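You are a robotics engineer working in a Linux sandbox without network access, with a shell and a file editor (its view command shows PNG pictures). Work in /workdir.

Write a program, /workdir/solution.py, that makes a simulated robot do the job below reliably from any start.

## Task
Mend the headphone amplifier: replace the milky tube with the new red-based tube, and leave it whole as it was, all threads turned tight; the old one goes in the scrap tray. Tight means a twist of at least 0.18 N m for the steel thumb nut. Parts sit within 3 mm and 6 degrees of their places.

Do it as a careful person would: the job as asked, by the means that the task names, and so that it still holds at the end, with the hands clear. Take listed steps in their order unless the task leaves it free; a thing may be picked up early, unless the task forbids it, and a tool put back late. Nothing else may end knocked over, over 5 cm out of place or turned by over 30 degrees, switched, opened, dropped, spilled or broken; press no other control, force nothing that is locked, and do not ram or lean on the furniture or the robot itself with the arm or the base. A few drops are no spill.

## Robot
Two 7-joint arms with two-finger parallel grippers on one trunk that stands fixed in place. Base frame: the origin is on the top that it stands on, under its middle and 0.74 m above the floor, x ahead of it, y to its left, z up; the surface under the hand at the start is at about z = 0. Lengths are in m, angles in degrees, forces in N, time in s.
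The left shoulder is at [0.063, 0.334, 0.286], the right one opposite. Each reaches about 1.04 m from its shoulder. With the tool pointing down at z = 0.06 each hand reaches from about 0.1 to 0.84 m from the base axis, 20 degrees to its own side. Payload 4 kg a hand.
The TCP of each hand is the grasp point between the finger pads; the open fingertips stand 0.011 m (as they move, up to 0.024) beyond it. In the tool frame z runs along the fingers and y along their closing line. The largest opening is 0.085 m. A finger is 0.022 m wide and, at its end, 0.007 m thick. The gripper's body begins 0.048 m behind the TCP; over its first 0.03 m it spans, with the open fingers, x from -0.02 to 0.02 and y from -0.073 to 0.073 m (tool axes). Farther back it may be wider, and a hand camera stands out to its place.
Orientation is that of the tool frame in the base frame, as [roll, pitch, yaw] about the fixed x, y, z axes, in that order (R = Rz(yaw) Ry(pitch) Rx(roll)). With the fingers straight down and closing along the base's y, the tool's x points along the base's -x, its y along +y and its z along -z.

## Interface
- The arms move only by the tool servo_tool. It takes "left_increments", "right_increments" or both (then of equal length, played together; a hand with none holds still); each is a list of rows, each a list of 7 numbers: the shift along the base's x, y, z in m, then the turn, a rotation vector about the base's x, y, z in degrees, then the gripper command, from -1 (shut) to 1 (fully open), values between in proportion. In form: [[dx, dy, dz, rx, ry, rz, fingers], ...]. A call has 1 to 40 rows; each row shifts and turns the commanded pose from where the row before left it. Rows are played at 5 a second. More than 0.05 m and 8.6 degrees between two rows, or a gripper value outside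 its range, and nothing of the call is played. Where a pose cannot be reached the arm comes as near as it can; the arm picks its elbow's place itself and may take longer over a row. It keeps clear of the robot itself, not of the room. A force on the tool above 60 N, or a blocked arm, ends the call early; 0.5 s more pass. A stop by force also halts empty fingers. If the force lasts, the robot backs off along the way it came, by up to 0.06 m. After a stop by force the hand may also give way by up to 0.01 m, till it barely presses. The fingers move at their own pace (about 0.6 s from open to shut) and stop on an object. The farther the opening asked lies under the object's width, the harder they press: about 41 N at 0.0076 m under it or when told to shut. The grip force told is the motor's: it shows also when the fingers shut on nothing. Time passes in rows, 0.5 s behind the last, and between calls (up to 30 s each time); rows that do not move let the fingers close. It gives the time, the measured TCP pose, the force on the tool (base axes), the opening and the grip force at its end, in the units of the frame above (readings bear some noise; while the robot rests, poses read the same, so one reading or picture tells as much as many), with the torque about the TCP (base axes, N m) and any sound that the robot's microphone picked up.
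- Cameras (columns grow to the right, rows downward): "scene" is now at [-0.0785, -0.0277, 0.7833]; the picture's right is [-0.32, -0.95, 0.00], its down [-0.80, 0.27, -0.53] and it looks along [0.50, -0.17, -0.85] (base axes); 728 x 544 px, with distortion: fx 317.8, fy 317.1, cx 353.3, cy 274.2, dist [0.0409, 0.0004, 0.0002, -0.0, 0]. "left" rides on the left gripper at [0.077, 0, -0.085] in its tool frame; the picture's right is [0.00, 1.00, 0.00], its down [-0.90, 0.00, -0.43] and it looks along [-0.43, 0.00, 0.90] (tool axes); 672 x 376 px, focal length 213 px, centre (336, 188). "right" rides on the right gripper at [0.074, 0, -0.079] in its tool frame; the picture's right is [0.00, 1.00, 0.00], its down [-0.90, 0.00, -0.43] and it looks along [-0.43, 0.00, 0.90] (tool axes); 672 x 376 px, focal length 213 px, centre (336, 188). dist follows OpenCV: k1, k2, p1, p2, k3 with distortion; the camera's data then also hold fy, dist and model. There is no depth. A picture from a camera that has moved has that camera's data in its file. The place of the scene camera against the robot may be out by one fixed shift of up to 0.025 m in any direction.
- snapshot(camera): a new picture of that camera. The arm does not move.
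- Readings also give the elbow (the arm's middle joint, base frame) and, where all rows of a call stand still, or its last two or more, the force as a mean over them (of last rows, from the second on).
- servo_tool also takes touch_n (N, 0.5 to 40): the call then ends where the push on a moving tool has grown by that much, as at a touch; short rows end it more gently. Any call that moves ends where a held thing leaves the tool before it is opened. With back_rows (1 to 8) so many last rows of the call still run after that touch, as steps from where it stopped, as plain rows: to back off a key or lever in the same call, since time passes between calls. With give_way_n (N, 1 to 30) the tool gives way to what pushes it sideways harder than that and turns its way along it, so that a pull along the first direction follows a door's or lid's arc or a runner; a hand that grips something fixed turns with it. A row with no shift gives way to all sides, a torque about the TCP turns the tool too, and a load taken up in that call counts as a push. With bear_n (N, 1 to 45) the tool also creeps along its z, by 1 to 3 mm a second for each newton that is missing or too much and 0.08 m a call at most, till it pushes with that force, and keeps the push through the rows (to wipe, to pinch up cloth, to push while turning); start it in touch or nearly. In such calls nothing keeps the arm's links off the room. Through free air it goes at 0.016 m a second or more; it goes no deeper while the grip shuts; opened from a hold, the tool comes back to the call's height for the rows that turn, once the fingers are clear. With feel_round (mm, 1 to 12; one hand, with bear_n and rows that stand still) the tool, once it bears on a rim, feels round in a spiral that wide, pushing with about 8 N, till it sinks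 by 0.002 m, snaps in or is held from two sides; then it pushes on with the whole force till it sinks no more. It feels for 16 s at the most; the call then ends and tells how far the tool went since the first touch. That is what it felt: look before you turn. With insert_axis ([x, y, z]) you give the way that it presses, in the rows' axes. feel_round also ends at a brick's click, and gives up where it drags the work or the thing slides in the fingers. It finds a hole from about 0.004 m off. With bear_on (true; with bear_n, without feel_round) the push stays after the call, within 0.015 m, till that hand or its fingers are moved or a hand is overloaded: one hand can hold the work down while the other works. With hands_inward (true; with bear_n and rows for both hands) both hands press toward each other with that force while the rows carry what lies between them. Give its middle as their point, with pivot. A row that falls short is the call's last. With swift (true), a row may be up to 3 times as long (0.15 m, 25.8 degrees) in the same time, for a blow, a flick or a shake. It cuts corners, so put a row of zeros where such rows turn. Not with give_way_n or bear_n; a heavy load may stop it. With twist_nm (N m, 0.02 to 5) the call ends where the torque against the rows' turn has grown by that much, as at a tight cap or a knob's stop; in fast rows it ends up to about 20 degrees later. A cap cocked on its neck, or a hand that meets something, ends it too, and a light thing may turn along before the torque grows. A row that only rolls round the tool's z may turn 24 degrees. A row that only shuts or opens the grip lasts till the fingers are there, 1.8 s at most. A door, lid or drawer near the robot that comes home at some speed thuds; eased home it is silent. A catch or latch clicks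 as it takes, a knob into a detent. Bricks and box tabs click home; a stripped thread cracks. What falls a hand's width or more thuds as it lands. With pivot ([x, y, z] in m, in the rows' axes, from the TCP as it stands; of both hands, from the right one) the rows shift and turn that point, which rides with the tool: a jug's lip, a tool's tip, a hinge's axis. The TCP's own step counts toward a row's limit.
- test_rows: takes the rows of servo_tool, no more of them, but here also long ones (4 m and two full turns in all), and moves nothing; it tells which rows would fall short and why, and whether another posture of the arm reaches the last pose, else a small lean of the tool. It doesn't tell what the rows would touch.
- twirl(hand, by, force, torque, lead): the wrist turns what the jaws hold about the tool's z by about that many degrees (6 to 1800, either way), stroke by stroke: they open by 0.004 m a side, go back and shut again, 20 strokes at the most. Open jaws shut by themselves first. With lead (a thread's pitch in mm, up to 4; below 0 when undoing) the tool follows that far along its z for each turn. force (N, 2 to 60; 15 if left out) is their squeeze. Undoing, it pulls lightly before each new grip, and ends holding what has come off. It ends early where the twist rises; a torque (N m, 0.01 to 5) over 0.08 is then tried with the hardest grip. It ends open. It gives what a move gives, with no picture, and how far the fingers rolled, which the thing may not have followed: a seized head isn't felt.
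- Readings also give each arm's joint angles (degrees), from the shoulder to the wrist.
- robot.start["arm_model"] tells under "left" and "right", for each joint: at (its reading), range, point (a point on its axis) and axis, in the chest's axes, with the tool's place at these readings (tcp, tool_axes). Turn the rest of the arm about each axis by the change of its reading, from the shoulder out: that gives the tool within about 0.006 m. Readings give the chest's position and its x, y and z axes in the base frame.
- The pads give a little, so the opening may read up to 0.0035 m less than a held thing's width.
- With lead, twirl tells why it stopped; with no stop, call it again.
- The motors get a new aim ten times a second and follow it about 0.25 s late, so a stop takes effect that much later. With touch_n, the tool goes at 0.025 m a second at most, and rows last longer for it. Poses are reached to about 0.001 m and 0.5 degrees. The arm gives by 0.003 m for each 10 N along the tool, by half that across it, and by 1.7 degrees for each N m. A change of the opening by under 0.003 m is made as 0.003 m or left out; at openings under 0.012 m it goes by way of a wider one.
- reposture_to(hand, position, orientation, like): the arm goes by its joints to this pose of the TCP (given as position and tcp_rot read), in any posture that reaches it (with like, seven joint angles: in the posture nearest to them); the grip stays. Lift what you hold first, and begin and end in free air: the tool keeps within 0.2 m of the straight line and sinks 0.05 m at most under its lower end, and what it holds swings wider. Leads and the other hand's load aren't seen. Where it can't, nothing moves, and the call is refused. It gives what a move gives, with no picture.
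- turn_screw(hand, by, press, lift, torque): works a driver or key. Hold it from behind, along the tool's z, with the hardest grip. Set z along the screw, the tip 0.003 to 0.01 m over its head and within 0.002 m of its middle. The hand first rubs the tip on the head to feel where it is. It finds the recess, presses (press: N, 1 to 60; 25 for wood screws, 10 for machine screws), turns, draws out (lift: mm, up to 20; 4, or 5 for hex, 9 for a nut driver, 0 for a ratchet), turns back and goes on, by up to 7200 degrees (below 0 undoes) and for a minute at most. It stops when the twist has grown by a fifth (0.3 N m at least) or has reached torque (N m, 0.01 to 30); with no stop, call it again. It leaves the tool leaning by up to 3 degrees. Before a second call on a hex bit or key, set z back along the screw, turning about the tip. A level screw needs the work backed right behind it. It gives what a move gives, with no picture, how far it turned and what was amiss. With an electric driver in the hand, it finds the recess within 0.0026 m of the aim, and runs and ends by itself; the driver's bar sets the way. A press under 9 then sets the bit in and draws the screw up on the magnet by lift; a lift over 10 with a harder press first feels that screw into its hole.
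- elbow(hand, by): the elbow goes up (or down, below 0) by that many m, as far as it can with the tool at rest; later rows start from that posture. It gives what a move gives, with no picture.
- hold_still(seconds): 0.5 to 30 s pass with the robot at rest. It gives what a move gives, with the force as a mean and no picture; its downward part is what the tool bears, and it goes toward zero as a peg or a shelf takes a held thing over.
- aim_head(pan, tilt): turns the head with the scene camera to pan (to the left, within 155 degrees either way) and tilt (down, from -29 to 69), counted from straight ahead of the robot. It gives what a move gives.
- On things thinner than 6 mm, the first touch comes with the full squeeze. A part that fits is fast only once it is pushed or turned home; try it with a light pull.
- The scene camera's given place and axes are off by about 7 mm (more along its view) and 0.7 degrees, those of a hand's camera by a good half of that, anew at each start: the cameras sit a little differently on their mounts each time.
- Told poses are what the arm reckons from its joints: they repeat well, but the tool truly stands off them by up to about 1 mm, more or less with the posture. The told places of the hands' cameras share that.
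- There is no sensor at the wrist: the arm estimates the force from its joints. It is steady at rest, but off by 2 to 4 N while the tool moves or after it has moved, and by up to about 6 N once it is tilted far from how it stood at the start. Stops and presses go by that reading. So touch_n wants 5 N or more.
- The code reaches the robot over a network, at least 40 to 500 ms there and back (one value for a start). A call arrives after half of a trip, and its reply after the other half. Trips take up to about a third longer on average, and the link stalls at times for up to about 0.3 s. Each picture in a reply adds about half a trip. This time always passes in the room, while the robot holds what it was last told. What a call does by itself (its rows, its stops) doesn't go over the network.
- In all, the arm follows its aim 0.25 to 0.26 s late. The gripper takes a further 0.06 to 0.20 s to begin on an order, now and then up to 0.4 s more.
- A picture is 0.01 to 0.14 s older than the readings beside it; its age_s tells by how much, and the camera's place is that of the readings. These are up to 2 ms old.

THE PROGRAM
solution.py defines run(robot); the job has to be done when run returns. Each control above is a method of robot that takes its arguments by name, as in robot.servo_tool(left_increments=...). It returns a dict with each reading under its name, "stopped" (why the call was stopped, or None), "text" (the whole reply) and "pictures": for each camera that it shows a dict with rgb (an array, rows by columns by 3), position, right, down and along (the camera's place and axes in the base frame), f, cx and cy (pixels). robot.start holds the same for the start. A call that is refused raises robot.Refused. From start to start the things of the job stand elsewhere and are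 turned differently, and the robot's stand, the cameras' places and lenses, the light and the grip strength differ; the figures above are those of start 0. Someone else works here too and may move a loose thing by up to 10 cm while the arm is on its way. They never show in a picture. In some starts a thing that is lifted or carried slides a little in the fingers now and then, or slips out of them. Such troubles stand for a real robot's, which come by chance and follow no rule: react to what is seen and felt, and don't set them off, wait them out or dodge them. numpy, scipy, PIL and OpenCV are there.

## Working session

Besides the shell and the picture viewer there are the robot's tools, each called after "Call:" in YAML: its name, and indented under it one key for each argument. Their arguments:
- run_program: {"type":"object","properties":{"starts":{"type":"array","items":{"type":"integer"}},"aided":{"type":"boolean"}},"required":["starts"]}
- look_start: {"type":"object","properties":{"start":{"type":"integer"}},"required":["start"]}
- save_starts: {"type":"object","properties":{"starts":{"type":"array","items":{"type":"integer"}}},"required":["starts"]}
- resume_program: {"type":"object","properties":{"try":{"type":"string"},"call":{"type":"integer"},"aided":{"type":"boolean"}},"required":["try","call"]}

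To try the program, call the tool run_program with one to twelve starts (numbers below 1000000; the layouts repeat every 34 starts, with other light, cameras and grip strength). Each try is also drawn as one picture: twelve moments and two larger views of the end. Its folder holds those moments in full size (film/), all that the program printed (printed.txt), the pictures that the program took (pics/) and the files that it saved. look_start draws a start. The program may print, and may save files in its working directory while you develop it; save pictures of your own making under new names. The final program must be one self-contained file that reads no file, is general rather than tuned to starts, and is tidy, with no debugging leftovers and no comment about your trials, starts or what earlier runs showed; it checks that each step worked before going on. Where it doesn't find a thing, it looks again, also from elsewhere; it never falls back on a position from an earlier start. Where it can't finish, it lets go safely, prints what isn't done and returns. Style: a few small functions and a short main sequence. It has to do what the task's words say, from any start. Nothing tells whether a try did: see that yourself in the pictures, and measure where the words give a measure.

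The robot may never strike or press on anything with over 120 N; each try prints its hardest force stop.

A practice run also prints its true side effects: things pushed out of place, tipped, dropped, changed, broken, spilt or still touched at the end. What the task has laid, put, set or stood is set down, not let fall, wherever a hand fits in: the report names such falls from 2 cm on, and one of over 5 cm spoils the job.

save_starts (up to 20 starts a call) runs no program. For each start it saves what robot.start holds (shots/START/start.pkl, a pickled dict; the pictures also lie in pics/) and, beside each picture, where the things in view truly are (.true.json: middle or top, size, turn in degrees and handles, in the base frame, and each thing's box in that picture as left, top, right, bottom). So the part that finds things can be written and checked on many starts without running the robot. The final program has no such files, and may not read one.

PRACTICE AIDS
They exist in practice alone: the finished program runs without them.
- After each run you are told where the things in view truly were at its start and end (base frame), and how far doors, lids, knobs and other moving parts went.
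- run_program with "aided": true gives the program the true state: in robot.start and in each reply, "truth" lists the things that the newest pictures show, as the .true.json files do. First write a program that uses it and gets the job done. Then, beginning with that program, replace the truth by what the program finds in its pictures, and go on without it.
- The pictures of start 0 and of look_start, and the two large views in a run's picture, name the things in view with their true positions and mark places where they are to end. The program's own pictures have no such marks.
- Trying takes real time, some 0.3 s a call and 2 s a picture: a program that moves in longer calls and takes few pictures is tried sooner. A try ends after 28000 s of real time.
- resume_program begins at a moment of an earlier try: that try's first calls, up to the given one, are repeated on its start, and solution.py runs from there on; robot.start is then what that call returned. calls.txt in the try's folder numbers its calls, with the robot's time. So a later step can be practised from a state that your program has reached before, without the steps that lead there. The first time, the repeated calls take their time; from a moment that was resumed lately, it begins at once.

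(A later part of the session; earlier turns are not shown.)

```bash
cd /workdir; ls; ls src tools runs; cat src/a_head.py src/d_arm.py src/x_collect.py
```

```text
pics
runs
shots
solution.py
src
start0
tools
view
runs:
003_start3
004_start0
005_start0
006_start0
007_start0
008_start0
009_start0
010_start17
011_start17
012_start0
013_start0
014_start0
015_start0
016_start0
017_start0
018_start0
019_start0
020_start0
021_start0
021_start1
021_start11
021_start14
021_start15
021_start18
021_start2
021_start3
021_start30
021_start5
021_start8
021_start9

src:
a_head.py
d_arm.py
x_collect.py

tools:
base.py
sheet.py
summ.py
vis0.py
"""Mend the headphone amplifier: swap its milky tube for the new red-based one.

Poses are 4 x 4 matrices, lengths are metres and angles are degrees. The amplifier's
frame lies on the table under the middle socket, x along the cage, y to the rear.
"""
from dataclasses import dataclass, field
from itertools import product

import cv2
import numpy as np
from scipy.optimize import least_squares
from scipy.spatial.transform import Rotation

inv, norm = np.linalg.inv, np.linalg.norm


class Trouble(Exception):
    """A step did not work."""


# ---------------------------------------------------------------- poses

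def pose(x=0.0, y=0.0, z=0.0, yaw=0.0, pitch=0.0, roll=0.0):
    frame = np.eye(4)
    frame[:3, :3] = Rotation.from_euler("xyz", [roll, pitch, yaw], degrees=True).as_matrix()
    frame[:3, 3] = x, y, z
    return frame


def moved(frame, shift=(0, 0, 0), turn=(0, 0, 0)):
    """The frame shifted along, and turned about, the base's axes."""
    frame = frame.copy()
    frame[:3, :3] = Rotation.from_rotvec(turn, degrees=True).as_matrix() @ frame[:3, :3]
    frame[:3, 3] += shift
    return frame


def raised(frame, by):
    return moved(frame, (0, 0, by))


def step_between(a, b):
    """The shift and the turn that take frame a to frame b."""
    return b[:3, 3] - a[:3, 3], Rotation.from_matrix(b[:3, :3] @ a[:3, :3].T).as_rotvec(degrees=True)


def placed(frame, points):
    return points @ frame[:3, :3].T + frame[:3, 3]


def wrapped(angle):
    return (angle + 180) % 360 - 180


def heading(vector):
    return np.degrees(np.arctan2(vector[1], vector[0]))


def downward(x=0.0, y=0.0, z=0.0, yaw=0.0, pitch=0.0, roll=0.0):
    """A tool pose with the fingers down and the camera on the side of yaw.

    Pitch leans the hand toward its camera, roll along the fingers' closing line.
    """
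    return pose(x, y, z, yaw, pitch, roll) @ np.diag([1.0, -1, -1, 1])


# ---------------------------------------------------------------- arms

UPPER_ARM, FOREARM, HAND = 0.4208, 0.3144, 0.3095
WIDEST = 0.085


class Arm:
    """One arm, with the pose that it was last told and its camera's correction."""

    def __init__(self, robot, side):
        self.robot, self.side = robot, side
        self.sign = 1 if side == "left" else -1
        self.shoulder = np.array([0.06, 0.33 * self.sign, 0]) + robot.start["chest position"]
        self.reply, self.opening, self.mount = robot.start, WIDEST, np.eye(4)
        self.aim = self.tcp

    def reading(self, name):
        return np.array(self.reply[f"{self.side}_{name}"], float)

    @property
    def tcp(self):
        return pose(*self.reading("position"), *self.reading("tcp_rot")[::-1])

    def look(self):
        return View(self.robot.snapshot(camera=self.side)["pictures"][self.side], self.mount)

    def joints(self, tcp):
        """The joint angles for a pose with the elbow up, None where the arm is too long or short."""
        wrist = tcp[:3, 3] - HAND * tcp[:3, 2] - self.shoulder
        span = norm(wrist)
        if not 0.25 < span < 0.73:
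            return None
        lift = np.arccos(wrist[2] / span) - np.arccos((UPPER_ARM**2 + span**2 - FOREARM**2) / (2 * UPPER_ARM * span))
        bend = np.arccos((span**2 - UPPER_ARM**2 - FOREARM**2) / (2 * UPPER_ARM * FOREARM))
        lift, bend, swing = np.degrees(lift), np.degrees(bend), heading(wrist)
        hand = inv(pose(yaw=swing, pitch=lift + bend)) @ tcp @ np.diag([-1, -1, 1, 1])
        twist, tilt, roll = Rotation.from_matrix(hand[:3, :3]).as_euler("ZYZ", degrees=True)
        return np.array([-self.sign * swing, lift, 0, bend, self.sign * twist, tilt, self.sign * roll])

    def reaches(self, tcp, roll=165):
        joints = self.joints(tcp)
        return joints is not None and abs(joints[4]) < 120 and 15 < joints[5] < 114 and abs(joints[6]) < roll

    def line(self, start, end, step=0.04):
        """Poses along a straight line, rolled the way round that the wrist's range allows."""
        axis = np.cross(start[:3, 2], end[:3, 2])
        lean = axis / max(norm(axis), 1e-9) * np.degrees(np.arctan2(norm(axis), start[:3, 2] @ end[:3, 2]))
        shift = end[:3, 3] - start[:3, 3]
        unrolled = moved(start, shift, lean)
        roll = heading(unrolled[:3, :3].T @ end[:3, 0])
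        first, last = self.joints(start), self.joints(unrolled)
        if first is not None and last is not None:
            wrist = self.sign * (first[6] + wrapped(last[6] - first[6])) + roll
            roll += wrapped(wrist) - wrist
        count = int(np.ceil(max(norm(shift) / step, np.hypot(norm(lean), roll) / 8, 1)))
        return [moved(start, shift * t, lean * t) @ pose(yaw=roll * t) for t in np.arange(1, count + 1) / count]

    def rows(self, poses):
        """The rows that lead through the poses, and the pose in which they end."""
        rows, aim = [], self.aim
        for target in poses:
            shift, turn = step_between(aim, target)
            shift, turn = shift.round(4), turn.round(1)
            rows.append([*map(float, shift), *map(float, turn), 2 * self.opening / WIDEST - 1])
            aim = moved(aim, shift, turn)
        return {f"{self.side}_increments": rows}, aim

    def can_follow(self, corners):
        """Asks the robot whether straight lines through these poses are within reach and clear of itself."""
        poses = []
        for start, end in zip([self.aim, *corners], corners):
            poses += self.line(start, end)[::-1][::5][::-1]
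        return "every row is in reach" in self.robot.test_rows(**self.rows(poses)[0])["text"]

    def follow(self, poses, **options):
        """Goes through the poses. Returns True if the call was ended by a touch."""
        for first in range(0, len(poses), 40):
            rows, self.aim = self.rows(poses[first:first + 40])
            self.reply = self.robot.servo_tool(**rows, **options)
            stopped, short = self.reply["stopped"], "out of reach" in self.reply["text"]
            if stopped or short:
                self.aim = self.tcp
                if short or "as much as was asked" not in stopped:
                    raise Trouble(stopped or f"the {self.side} arm fell short")
                return True
        return False

    def move(self, target, step=0.04, **options):
        return self.follow(self.line(self.aim, target, step), **options)

    def grip(self, opening):
        """Sets the fingers' opening and returns the width at which they stopped."""
        self.opening = opening
        self.follow([self.aim])
        return float(self.reading("grip_width"))

    def reposture(self, target):
        roll, pitch, yaw = Rotation.from_matrix(target[:3, :3]).as_euler("xyz", degrees=True).tolist()
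        self.reply = self.robot.reposture_to(hand=self.side, position=target[:3, 3].tolist(),
                                             orientation=[roll, pitch, yaw], like=self.joints(target).tolist())
        self.aim = self.tcp

    @property
    def rest(self):
        """A pose beside the robot, from which the camera looks back at the arm's foot."""
        return downward(0.12, 0.66 * self.sign, 0.36, 80 * self.sign)
class View:
    def __init__(s,p,m): pass
def run(robot):
    arms=[Arm(robot,'left'),Arm(robot,'right')]
    for a in arms:
        a.reposture(a.rest); print(a.reply['time_s'],a.reading('joint angles'),a.joints(a.rest).round(1),a.reply['stopped'],[l for l in a.reply['text'].split('\n') if not l.startswith(('time','left_','right_','chest','head','truth'))])
    robot.aim_head(pan=0,tilt=69)
    T=robot.snapshot(camera='scene')['truth']
    for a in arms: T=T+robot.snapshot(camera=a.side)['truth']
    c=[t for t in T if t['name']=='tube cage'][0]; amp=pose(*c['centre'][:2],0,c['yaw'])
    arm=min(arms,key=lambda a:abs(norm((amp[:3,3]-a.shoulder)[:2])-0.44)); print(arm.side)
    def go(a,t):
        if not a.reaches(t): print('no ik');return False
        top=max(a.aim[2,3],t[2,3],0.22)
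        cs=[raised(a.aim,top-a.aim[2,3]),raised(t,top-t[2,3]),t]
        if not a.can_follow(cs): print('no path'); return False
        P=[]
        for s,e in zip([a.aim]+cs,cs): P+=a.line(s,e)
        a.follow(P); print(a.reply['time_s'],a.reading('joint angles'),a.joints(t).round(1),(step_between(a.aim,a.tcp)[0]*1000).round(1)); return True
    az=heading(amp[:3,3]-arm.shoulder)
    for dy,z in ((0,0.3),(-100,0.22),(100,0.22),(0,0.21)):
        if go(arm,downward(*placed(amp,np.array([0,0.02,z])),az+dy)): arm.look()
    t=[t for t in T if t['name']=='red-based tube']
    if not t: print('no tube'); return
    p=np.array(t[0]['centre']); print('tube',p)
    for a in (arm,[b for b in arms if b is not arm][0]):
        n=0
        az=heading(p-a.shoulder)
        for dy,z in ((0,0.21),(-90,0.21),(90,0.21),(0,0.13),(-90,0.13),(90,0.13)):
            if z<0.2 and norm((p-amp[:3,3])[:2])<0.17: continue
            if go(a,downward(p[0],p[1],z,az+dy)): a.look(); n+=1
        if n: break
        go(a,a.rest)
```

```bash
cd /workdir; cat tools/vis0.py; cat /tmp/m1.py; cat tools/sheet.py; ls runs/021_start0/pics; cat runs/021_start0/printed.txt | head -50
```

```text
import json,glob,numpy as np,cv2
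from scipy.spatial.transform import Rotation as Rot
from scipy.optimize import least_squares
from scipy.ndimage import map_coordinates
np.set_printoptions(precision=4,suppress=True,linewidth=200)
def load(f):
    d=json.load(open(f[:-4]+'.json')); d['rgb']=cv2.imread(f)[:,:,::-1].copy(); return d
def Rz(a): return Rot.from_euler('z',a,degrees=True).as_matrix()
def proj(pic,P,m):
    R=np.array([pic['right'],pic['down'],pic['along']])
    q=(P-pic['position'])@R.T
    q=(q-m[:3])@Rot.from_rotvec(m[3:6]).as_matrix()
    f=pic['f']*(1+(m[6] if len(m)>6 else 0))
    return q[...,:2]/q[...,2:]*f+[pic['cx'],pic['cy']]
def rect(cx,cy,sx,sy,z,step=0.008,trim=0.004):
    P=[];T=[]
    c=np.array([[-1,-1],[1,-1],[1,1],[-1,1]])*[sx/2,sy/2]+[cx,cy]
    for a,b in zip(c,np.roll(c,-1,0)):
        L=np.linalg.norm(b-a);t=(b-a)/L
        for s in np.linspace(trim,L-trim,max(2,int(L/step))): P.append([*(a+t*s),z]);T.append([*t,0])
    return np.array(P),np.array(T)
def circ(cx,cy,r,z,n=24):
    a=np.arange(n)*2*np.pi/n
    return np.c_[cx+r*np.cos(a),cy+r*np.sin(a),np.full(n,z)],np.c_[-np.sin(a),np.cos(a),np.zeros(n)]
def plan(pic,m,pose,z,x0,x1,y0,y1,res=0.0005):
    X,Y=np.meshgrid(np.arange(x0,x1,res),np.arange(y1,y0,-res))
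    P=np.stack([X,Y,np.full_like(X,z)],-1)@Rz(pose[2]).T+[pose[0],pose[1],0]
    uv=proj(pic,P,m).astype('float32')
    return cv2.remap(pic['rgb'],uv[...,0],uv[...,1],cv2.INTER_CUBIC)
def edges(pic,uv,n,w,pol):
    s=np.arange(-w,w+.01,.5)
    g=uv[:,None]+s[None,:,None]*n[:,None]
    im=cv2.GaussianBlur(pic['rgb'].astype('float32'),(0,0),0.7)
    pr=cv2.remap(im,g[...,0].astype('float32'),g[...,1].astype('float32'),cv2.INTER_LINEAR)
    d=np.gradient(pr,axis=1)
    e=np.where(pol[:,None]==0,np.linalg.norm(d,axis=2),pol[:,None]*d.sum(2)/1.73)
    k=np.clip(e.argmax(1),1,len(s)-2);i=np.arange(len(k))
    a,b,c=e[i,k-1],e[i,k],e[i,k+1]
    off=s[k]+.5*np.clip((a-c)/(2*(a-2*b+c)-1e-9),-.5,.5)
    ok=(b>2)&(uv[:,0]>w)&(uv[:,0]<672-w)&(uv[:,1]>w)&(uv[:,1]<376-w)
    return off,ok
import sys; sys.path.insert(0,'tools')
from vis0 import *
fs=[f for f in sorted(glob.glob('runs/004_start0/pics/*_left.png')) if f[-12:-9] in('022','025','027','030','033')]
pics=[load(f) for f in fs]
def model(x):
    parts=[(rect(0,0.0775,0.58-2*x[0],0.27-2*x[0],0.010,0.015),1),(rect(0,0,0.178,0.056,0.151),0),(circ(0.072,0,0.0128,0.166),0),(circ(-0.072,0,0.0128,0.166),0),(rect(0,0.0325,0.22-2*x[1],0.15-2*x[1],0.0585),-1)]
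    return np.vstack([p[0][0] for p in parts]),np.vstack([p[0][1] for p in parts]),np.concatenate([np.full(len(p[0][0]),p[1]) for p in parts])
x=np.r_[0.3657,-0.129,135,np.zeros(7),0.004,0.0,0,0]
n0=len(model(x[10:])[0])
def W(x):
    P,T,pol=model(np.array([0.004,0.]))
    P=P.copy()
    # insets
    N=np.c_[T[:,1],-T[:,0],T[:,2]]
    P[pol==1]-=N[pol==1]*(x[10]-0.004); P[pol==-1]-=N[pol==-1]*x[11]
    P[pol==1,1]+=x[12]; P[pol==-1,1]+=x[13]
    return P@Rz(x[2]).T+[x[0],x[1],0],T@Rz(x[2]).T,pol,N@Rz(x[2]).T
for w in (10,8,6,4,3,2,2):
    obs=[]
    P,T,pol,N=W(x)
    for p in pics:
        uv=proj(p,P,x[3:10]);t=proj(p,P+T*1e-4,x[3:10])-uv;t/=np.linalg.norm(t,axis=1)[:,None]
        n=np.c_[-t[:,1],t[:,0]]; n*=np.sign(((proj(p,P+N*1e-4,x[3:10])-uv)*n).sum(1))[:,None]
        off,ok=edges(p,uv,n,w,pol); obs.append((uv+n*off[:,None],n,ok))
    def res(x):
        P=W(x)[0]
        return np.concatenate([((proj(p,P,x[3:10])-o[0])*o[1]).sum(1)[o[2]] for p,o in zip(pics,obs)]+[x[9:10]*1e4*(w>2)])
    r=least_squares(res,x,loss='cauchy',f_scale=w/6,x_scale='jac');x=r.x
    print(w,x[:3],x[3:6]*1000,np.degrees(x[6:9]),x[9:],np.median(abs(r.fun)),len(r.fun))
np.save('/tmp/x0.npy',x)
import sys,cv2,numpy as np
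def sheet(files,out,cols=2,scale=1.0,labels=None):
    ims=[cv2.imread(f) if isinstance(f,str) else f for f in files]
    h=max(i.shape[0] for i in ims);w=max(i.shape[1] for i in ims)
    rows=(len(ims)+cols-1)//cols
    S=np.zeros((rows*h,cols*w,3),np.uint8)
    for k,i in enumerate(ims):
        i=i.copy()
        lab=labels[k] if labels else (files[k][-28:] if isinstance(files[k],str) else str(k))
        cv2.putText(i,lab,(3,12),0,0.4,(0,255,255),1)
        S[(k//cols)*h:(k//cols)*h+i.shape[0],(k%cols)*w:(k%cols)*w+i.shape[1]]=i
    if scale!=1: S=cv2.resize(S,None,fx=scale,fy=scale,interpolation=cv2.INTER_AREA if scale<1 else cv2.INTER_CUBIC)
    cv2.imwrite(out,S)
if __name__=='__main__':
    sheet(sys.argv[4:],sys.argv[1],int(sys.argv[2]),float(sys.argv[3]))
000_left.json
000_left.png
000_right.json
000_right.png
000_scene.json
000_scene.png
006_scene.json
006_scene.png
007_left.json
007_left.png
008_right.json
008_right.png
012_right.json
012_right.png
015_right.json
015_right.png
019_right.json
019_right.png
022_right.json
022_right.png
026_right.json
026_right.png
029_right.json
029_right.png
033_right.json
033_right.png
036_right.json
036_right.png
040_right.json
040_right.png
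044_right.json
044_right.png
8.1 [-70.5   3.1  10.3  93.6  -0.7  83.5   1.1] [-79.7   3.2   0.   93.5   0.   83.3  -0.3] None []
16.2 [-68.3   3.1  12.3  93.6  -0.6  83.7   0.5] [-79.7   3.2   0.   93.5   0.   83.3  -0.3] None []
right
23.2 [-14.6  12.7 -56.8  99.8  11.   73.4 -11.2] [ 32.6   6.4   0.  101.1   0.   72.5   0.7] [0.3 0.6 0. ]
27.6 [   1.    15.   -38.7  110.4   11.1   58.4 -111.1] [ 32.6  11.2   0.  111.4  -0.   57.4 -99.3] [-0.2 -0.4 -0.6]
34.2 [-22.8  41.8 -90.2 109.9  43.2  75.2  52.5] [ 32.6  11.2   0.  111.4  -0.   57.4 100.7] [-0.2 -0.3 -0.4]
38.4 [-14.2  22.8 -61.6 111.2  23.3  59.5 -24.2] [ 32.6  12.    0.  112.5   0.   55.5   0.7] [-0.1 -0.4 -0.4]
tube [0.315 0.068 0.014]
41.3 [ 23.7  39.4 -57.8  88.2  34.3  71.6 -29.4] [57.3 27.1  0.  89.5 -0.  63.4  0. ] [ 0.3  0.3 -0.4]
45.3 [  35.3   31.5  -34.8   88.8   19.2   65.7 -106.7] [ 57.3  27.1   0.   89.5  -0.   63.4 -90. ] [-0.7  0.1 -0.6]
51.5 [ 17.7  51.5 -79.4  88.   50.4  82.7  48.1] [57.3 27.1  0.  89.5 -0.  63.4 90. ] [ 0.1 -0.7  0.2]
55.9 [ 25.6  45.1 -53.7  95.2  40.6  61.1 -34.2] [57.3 33.   0.  96.3 -0.  50.7  0. ] [-0.7  0.  -0.3]
60.7 [  37.3   37.1  -31.4   95.6   23.1   53.7 -109.8] [ 57.3  33.    0.   96.3   0.   50.7 -90. ] [-0.5  0.1  0.1]
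67.8 [ 18.7  57.2 -74.3  94.7  56.7  74.   43.6] [57.3 33.   0.  96.3 -0.  50.7 90. ] [-0.3 -0.6 -1. ]
```

```bash
cd /workdir; python3 tools/sheet.py view/s1.png 3 0.9 runs/021_start{0,1,2,5,9,14}/pics/006_scene.png; python3 tools/sheet.py view/s2.png 2 1.0 runs/021_start0/pics/0{07,08,12,15,19,22,26,36}_*.png; cat runs/021_start0/pics/006_scene.json; cat runs/021_start0/pics/012_right.json
```

```text
{"position": [-0.0919, -0.0, 0.7692], "right": [0.0001, -1.0, 0.0], "down": [-0.9315, -0.0001, -0.3639], "along": [0.3639, 0.0, -0.9315], "f": 317.8, "cx": 353.3, "cy": 274.2, "fy": 317.1, "dist": [0.0409, 0.0004, 0.0002, -0.0, 0], "model": "radial", "age_s": 0.081}{"position": [0.4137, -0.1022, 0.3796], "right": [0.5509, -0.8345, -0.002], "down": [-0.7537, -0.4986, 0.4281], "along": [-0.3583, -0.2344, -0.9037], "f": 213.2, "cx": 336.0, "cy": 188.0, "age_s": 0.076}
```

View /workdir/view/s1.png

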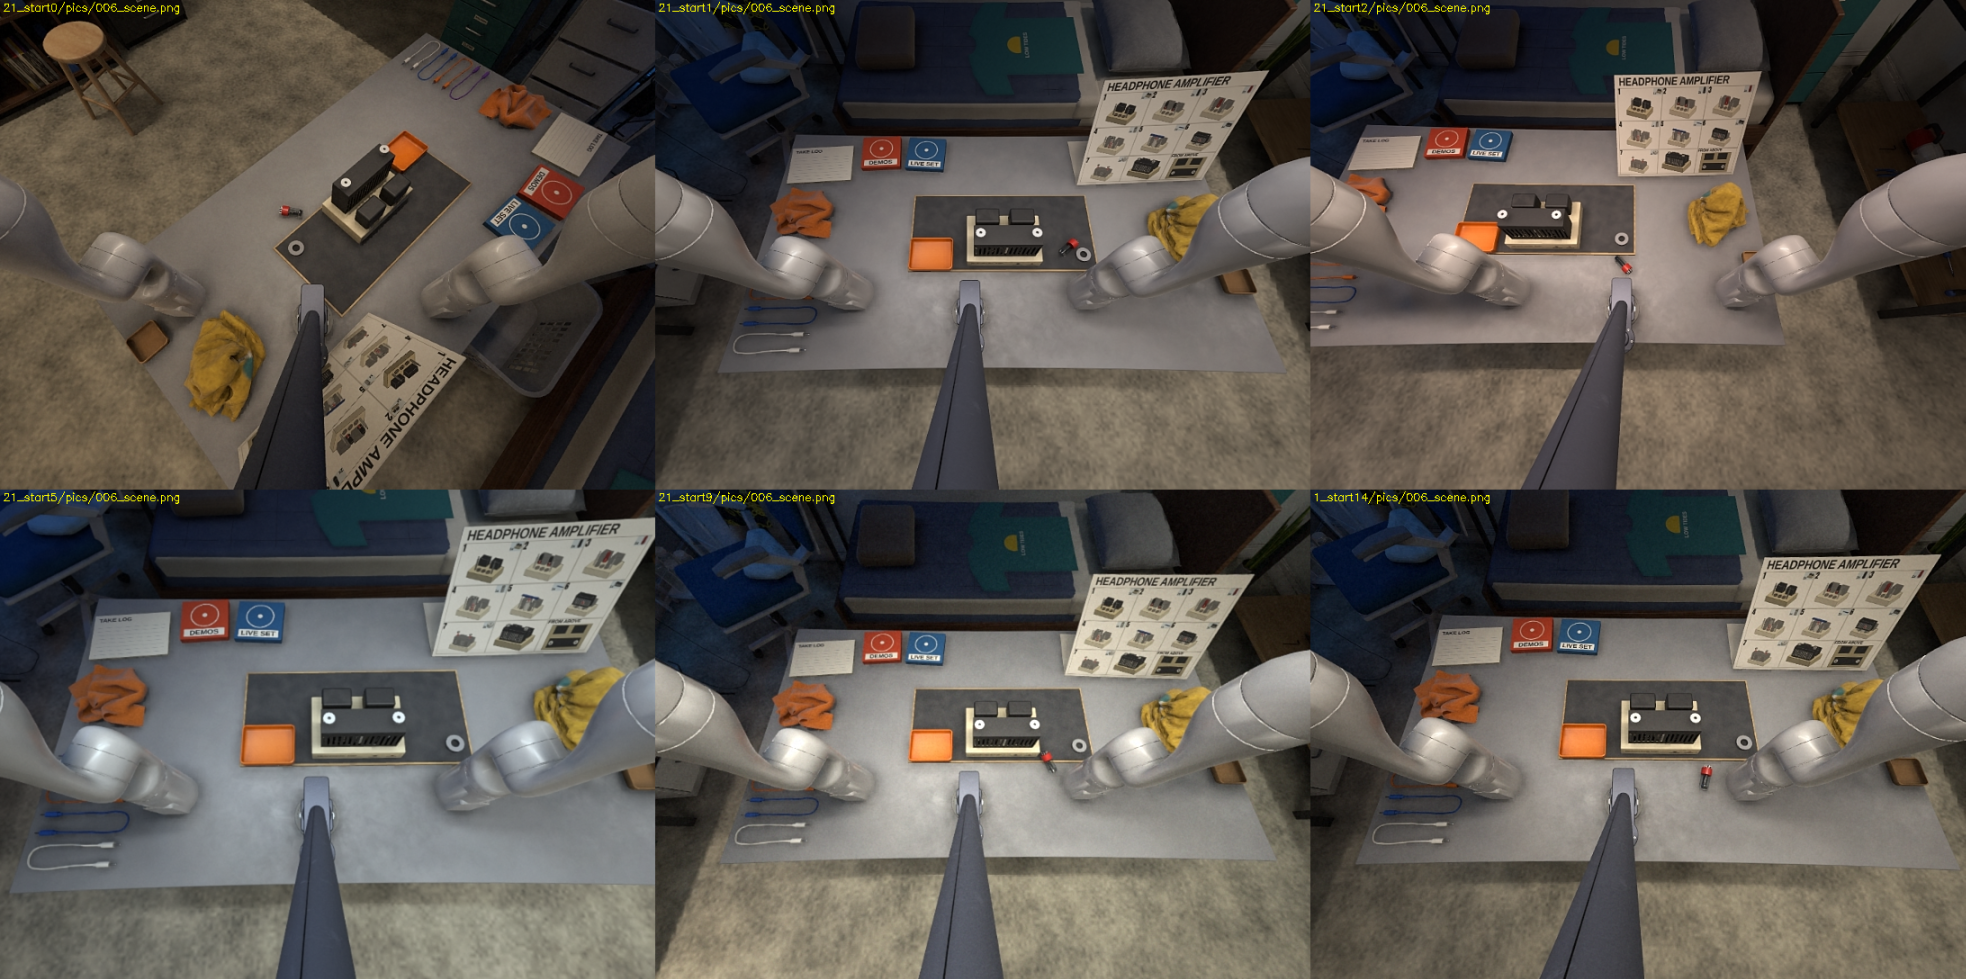

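View /workdir/view/s2.png

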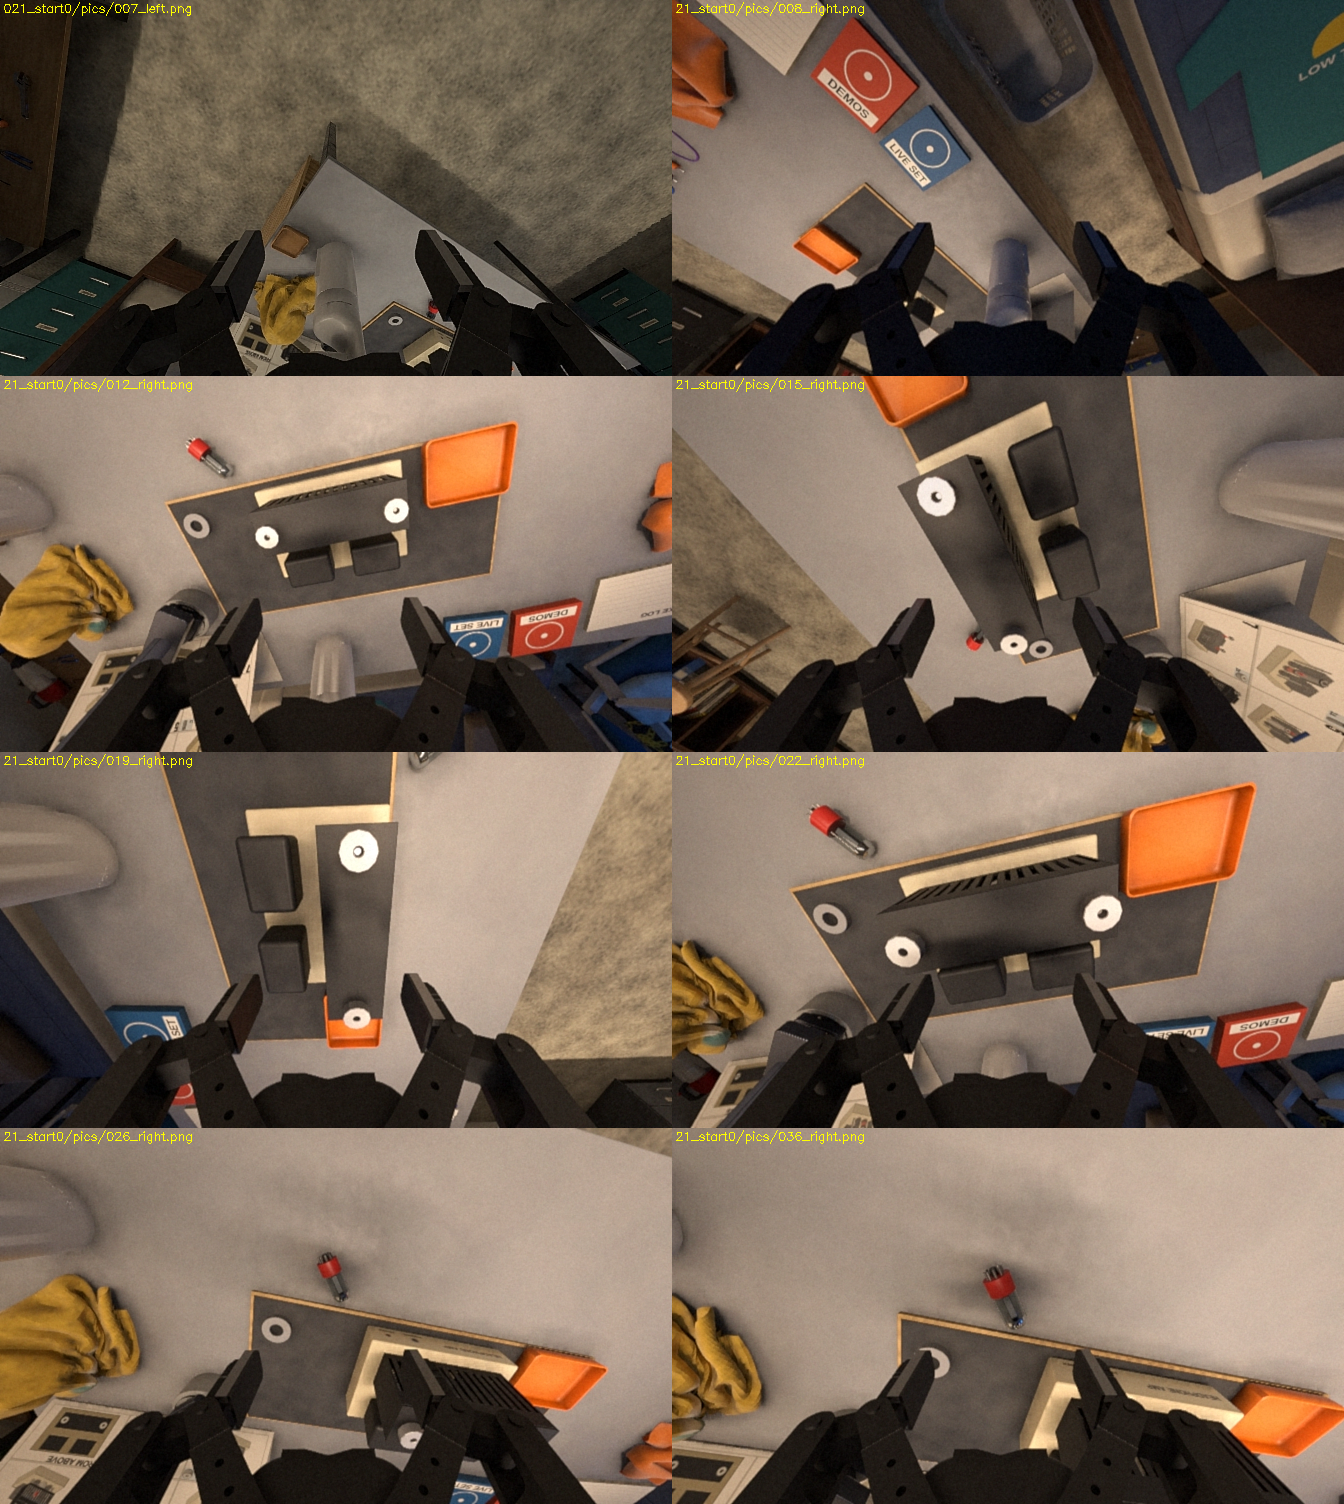

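```bash
cd /workdir; for r in 008 009 013 015 016 017 018 019 020; do echo $r $(ls runs/${r}_start0/pics/*.png | xargs -n1 basename | tr '\n' ' '); done
```

```text
008 174_left.png 176_left.png 178_left.png 180_left.png 183_left.png 190_left.png 192_left.png 194_left.png 196_left.png 199_left.png 201_left.png 205_left.png 207_left.png 209_left.png
009 215_left.png 218_left.png 220_left.png 226_left.png 229_left.png 231_left.png 233_left.png 238_left.png 244_left.png 247_left.png 249_left.png 253_left.png 255_left.png 264_left.png 266_left.png 271_left.png 274_left.png 278_left.png 280_left.png
013 293_left.png 295_left.png 297_left.png 299_left.png 301_left.png 303_left.png 305_left.png 308_left.png 310_left.png 312_left.png 315_left.png 317_left.png 319_left.png 321_left.png 323_left.png 325_left.png 328_left.png 344_left.png
015 175_left.png 180_left.png 186_left.png 191_left.png 196_left.png 201_left.png 207_left.png 212_left.png 217_left.png 223_left.png 228_left.png 233_left.png 238_left.png 241_left.png 261_left.png 263_left.png 266_left.png 269_left.png 274_left.png 279_left.png 284_left.png 290_left.png 295_left.png 300_left.png 305_left.png 311_left.png 316_left.png 321_left.png 326_left.png 335_left.png 337_left.png 339_left.png 342_left.png 347_left.png 353_left.png 358_left.png 363_left.png 368_left.png 374_left.png 379_left.png 384_left.png 390_left.png 395_left.png 400_left.png
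016 175_left.png 179_left.png 182_left.png 184_left.png 193_left.png 201_left.png 210_left.png 218_left.png 227_left.png 230_left.png 235_left.png 241_left.png 247_left.png 252_left.png 258_left.png 263_left.png 265_left.png 267_left.png 269_left.png 271_left.png 273_left.png 275_left.png 277_left.png 279_left.png 281_left.png 284_left.png 286_left.png 288_left.png 290_left.png
017 175_left.png 179_left.png 182_left.png 185_left.png 187_left.png 196_left.png 205_left.png 213_left.png 219_left.png 228_left.png 231_left.png 237_left.png 242_left.png 247_left.png 253_left.png 258_left.png 264_left.png 269_left.png 275_left.png 280_left.png 285_left.png 291_left.png 296_left.png 302_left.png 307_left.png 312_left.png 314_left.png 317_left.png 319_left.png 321_left.png 323_left.png 325_left.png 327_left.png 329_left.png 331_left.png 333_left.png 335_left.png 337_left.png
018 188_left.png 189_left.png 197_left.png 200_left.png 208_left.png 211_left.png 216_left.png 218_left.png 227_left.png 229_left.png 234_left.png 237_left.png 239_left.png 241_left.png 247_left.png 253_left.png 258_left.png 264_left.png 269_left.png 274_left.png 280_left.png 285_left.png 291_left.png 296_left.png 301_left.png 307_left.png 312_left.png 317_left.png 323_left.png 328_left.png 330_left.png 332_left.png 334_left.png 336_left.png 338_left.png 340_left.png 342_left.png 344_left.png 346_left.png 348_left.png
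019 189_left.png 288_left.png 294_left.png 297_left.png 299_left.png 305_left.png 310_left.png 316_left.png 321_left.png 327_left.png 332_left.png 337_left.png 339_left.png 342_left.png 344_left.png 346_left.png 348_left.png 350_left.png 352_left.png 354_left.png 356_left.png 358_left.png 360_left.png
020 361_left.png 365_left.png 367_left.png 369_left.png 373_left.png 375_left.png 377_left.png 380_left.png 382_left.png 384_left.png 387_left.png 389_left.png 391_left.png 395_left.png 397_left.png 399_left.png 401_left.png 403_left.png 405_left.png 407_left.png 409_left.png 411_left.png 413_left.png 415_left.png 417_left.png 419_left.png 421_left.png 424_left.png 426_left.png 428_left.png 430_left.png 433_left.png 435_left.png 437_left.png 439_left.png 441_left.png 443_left.png 445_left.png 447_left.png 449_left.png 451_left.png 454_left.png 456_left.png 458_left.png 460_left.png 462_left.png 464_left.png 466_left.png 468_left.png 470_left.png 472_left.png 475_left.png 477_left.png 479_left.png 481_left.png 484_left.png 487_left.png 489_left.png 491_left.png 493_left.png 495_left.png 497_left.png 499_left.png 501_left.png 503_left.png 505_left.png 507_left.png 509_left.png 511_left.png
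```

```bash
cd /workdir; python3 tools/sheet.py view/s1.png 3 1.0 runs/008_start0/pics/{174,180,192,199,209}_left.png runs/009_start0/pics/{215,220,229,233,238,244,249,255,266,274}_left.png; python3 tools/sheet.py view/s2.png 3 1.0 runs/015_start0/pics/{175,241,261,266,269,326,335,339,342}_left.png runs/013_start0/pics/{303,310,315,321,325,344}_left.png
```

```text
(no output)
```

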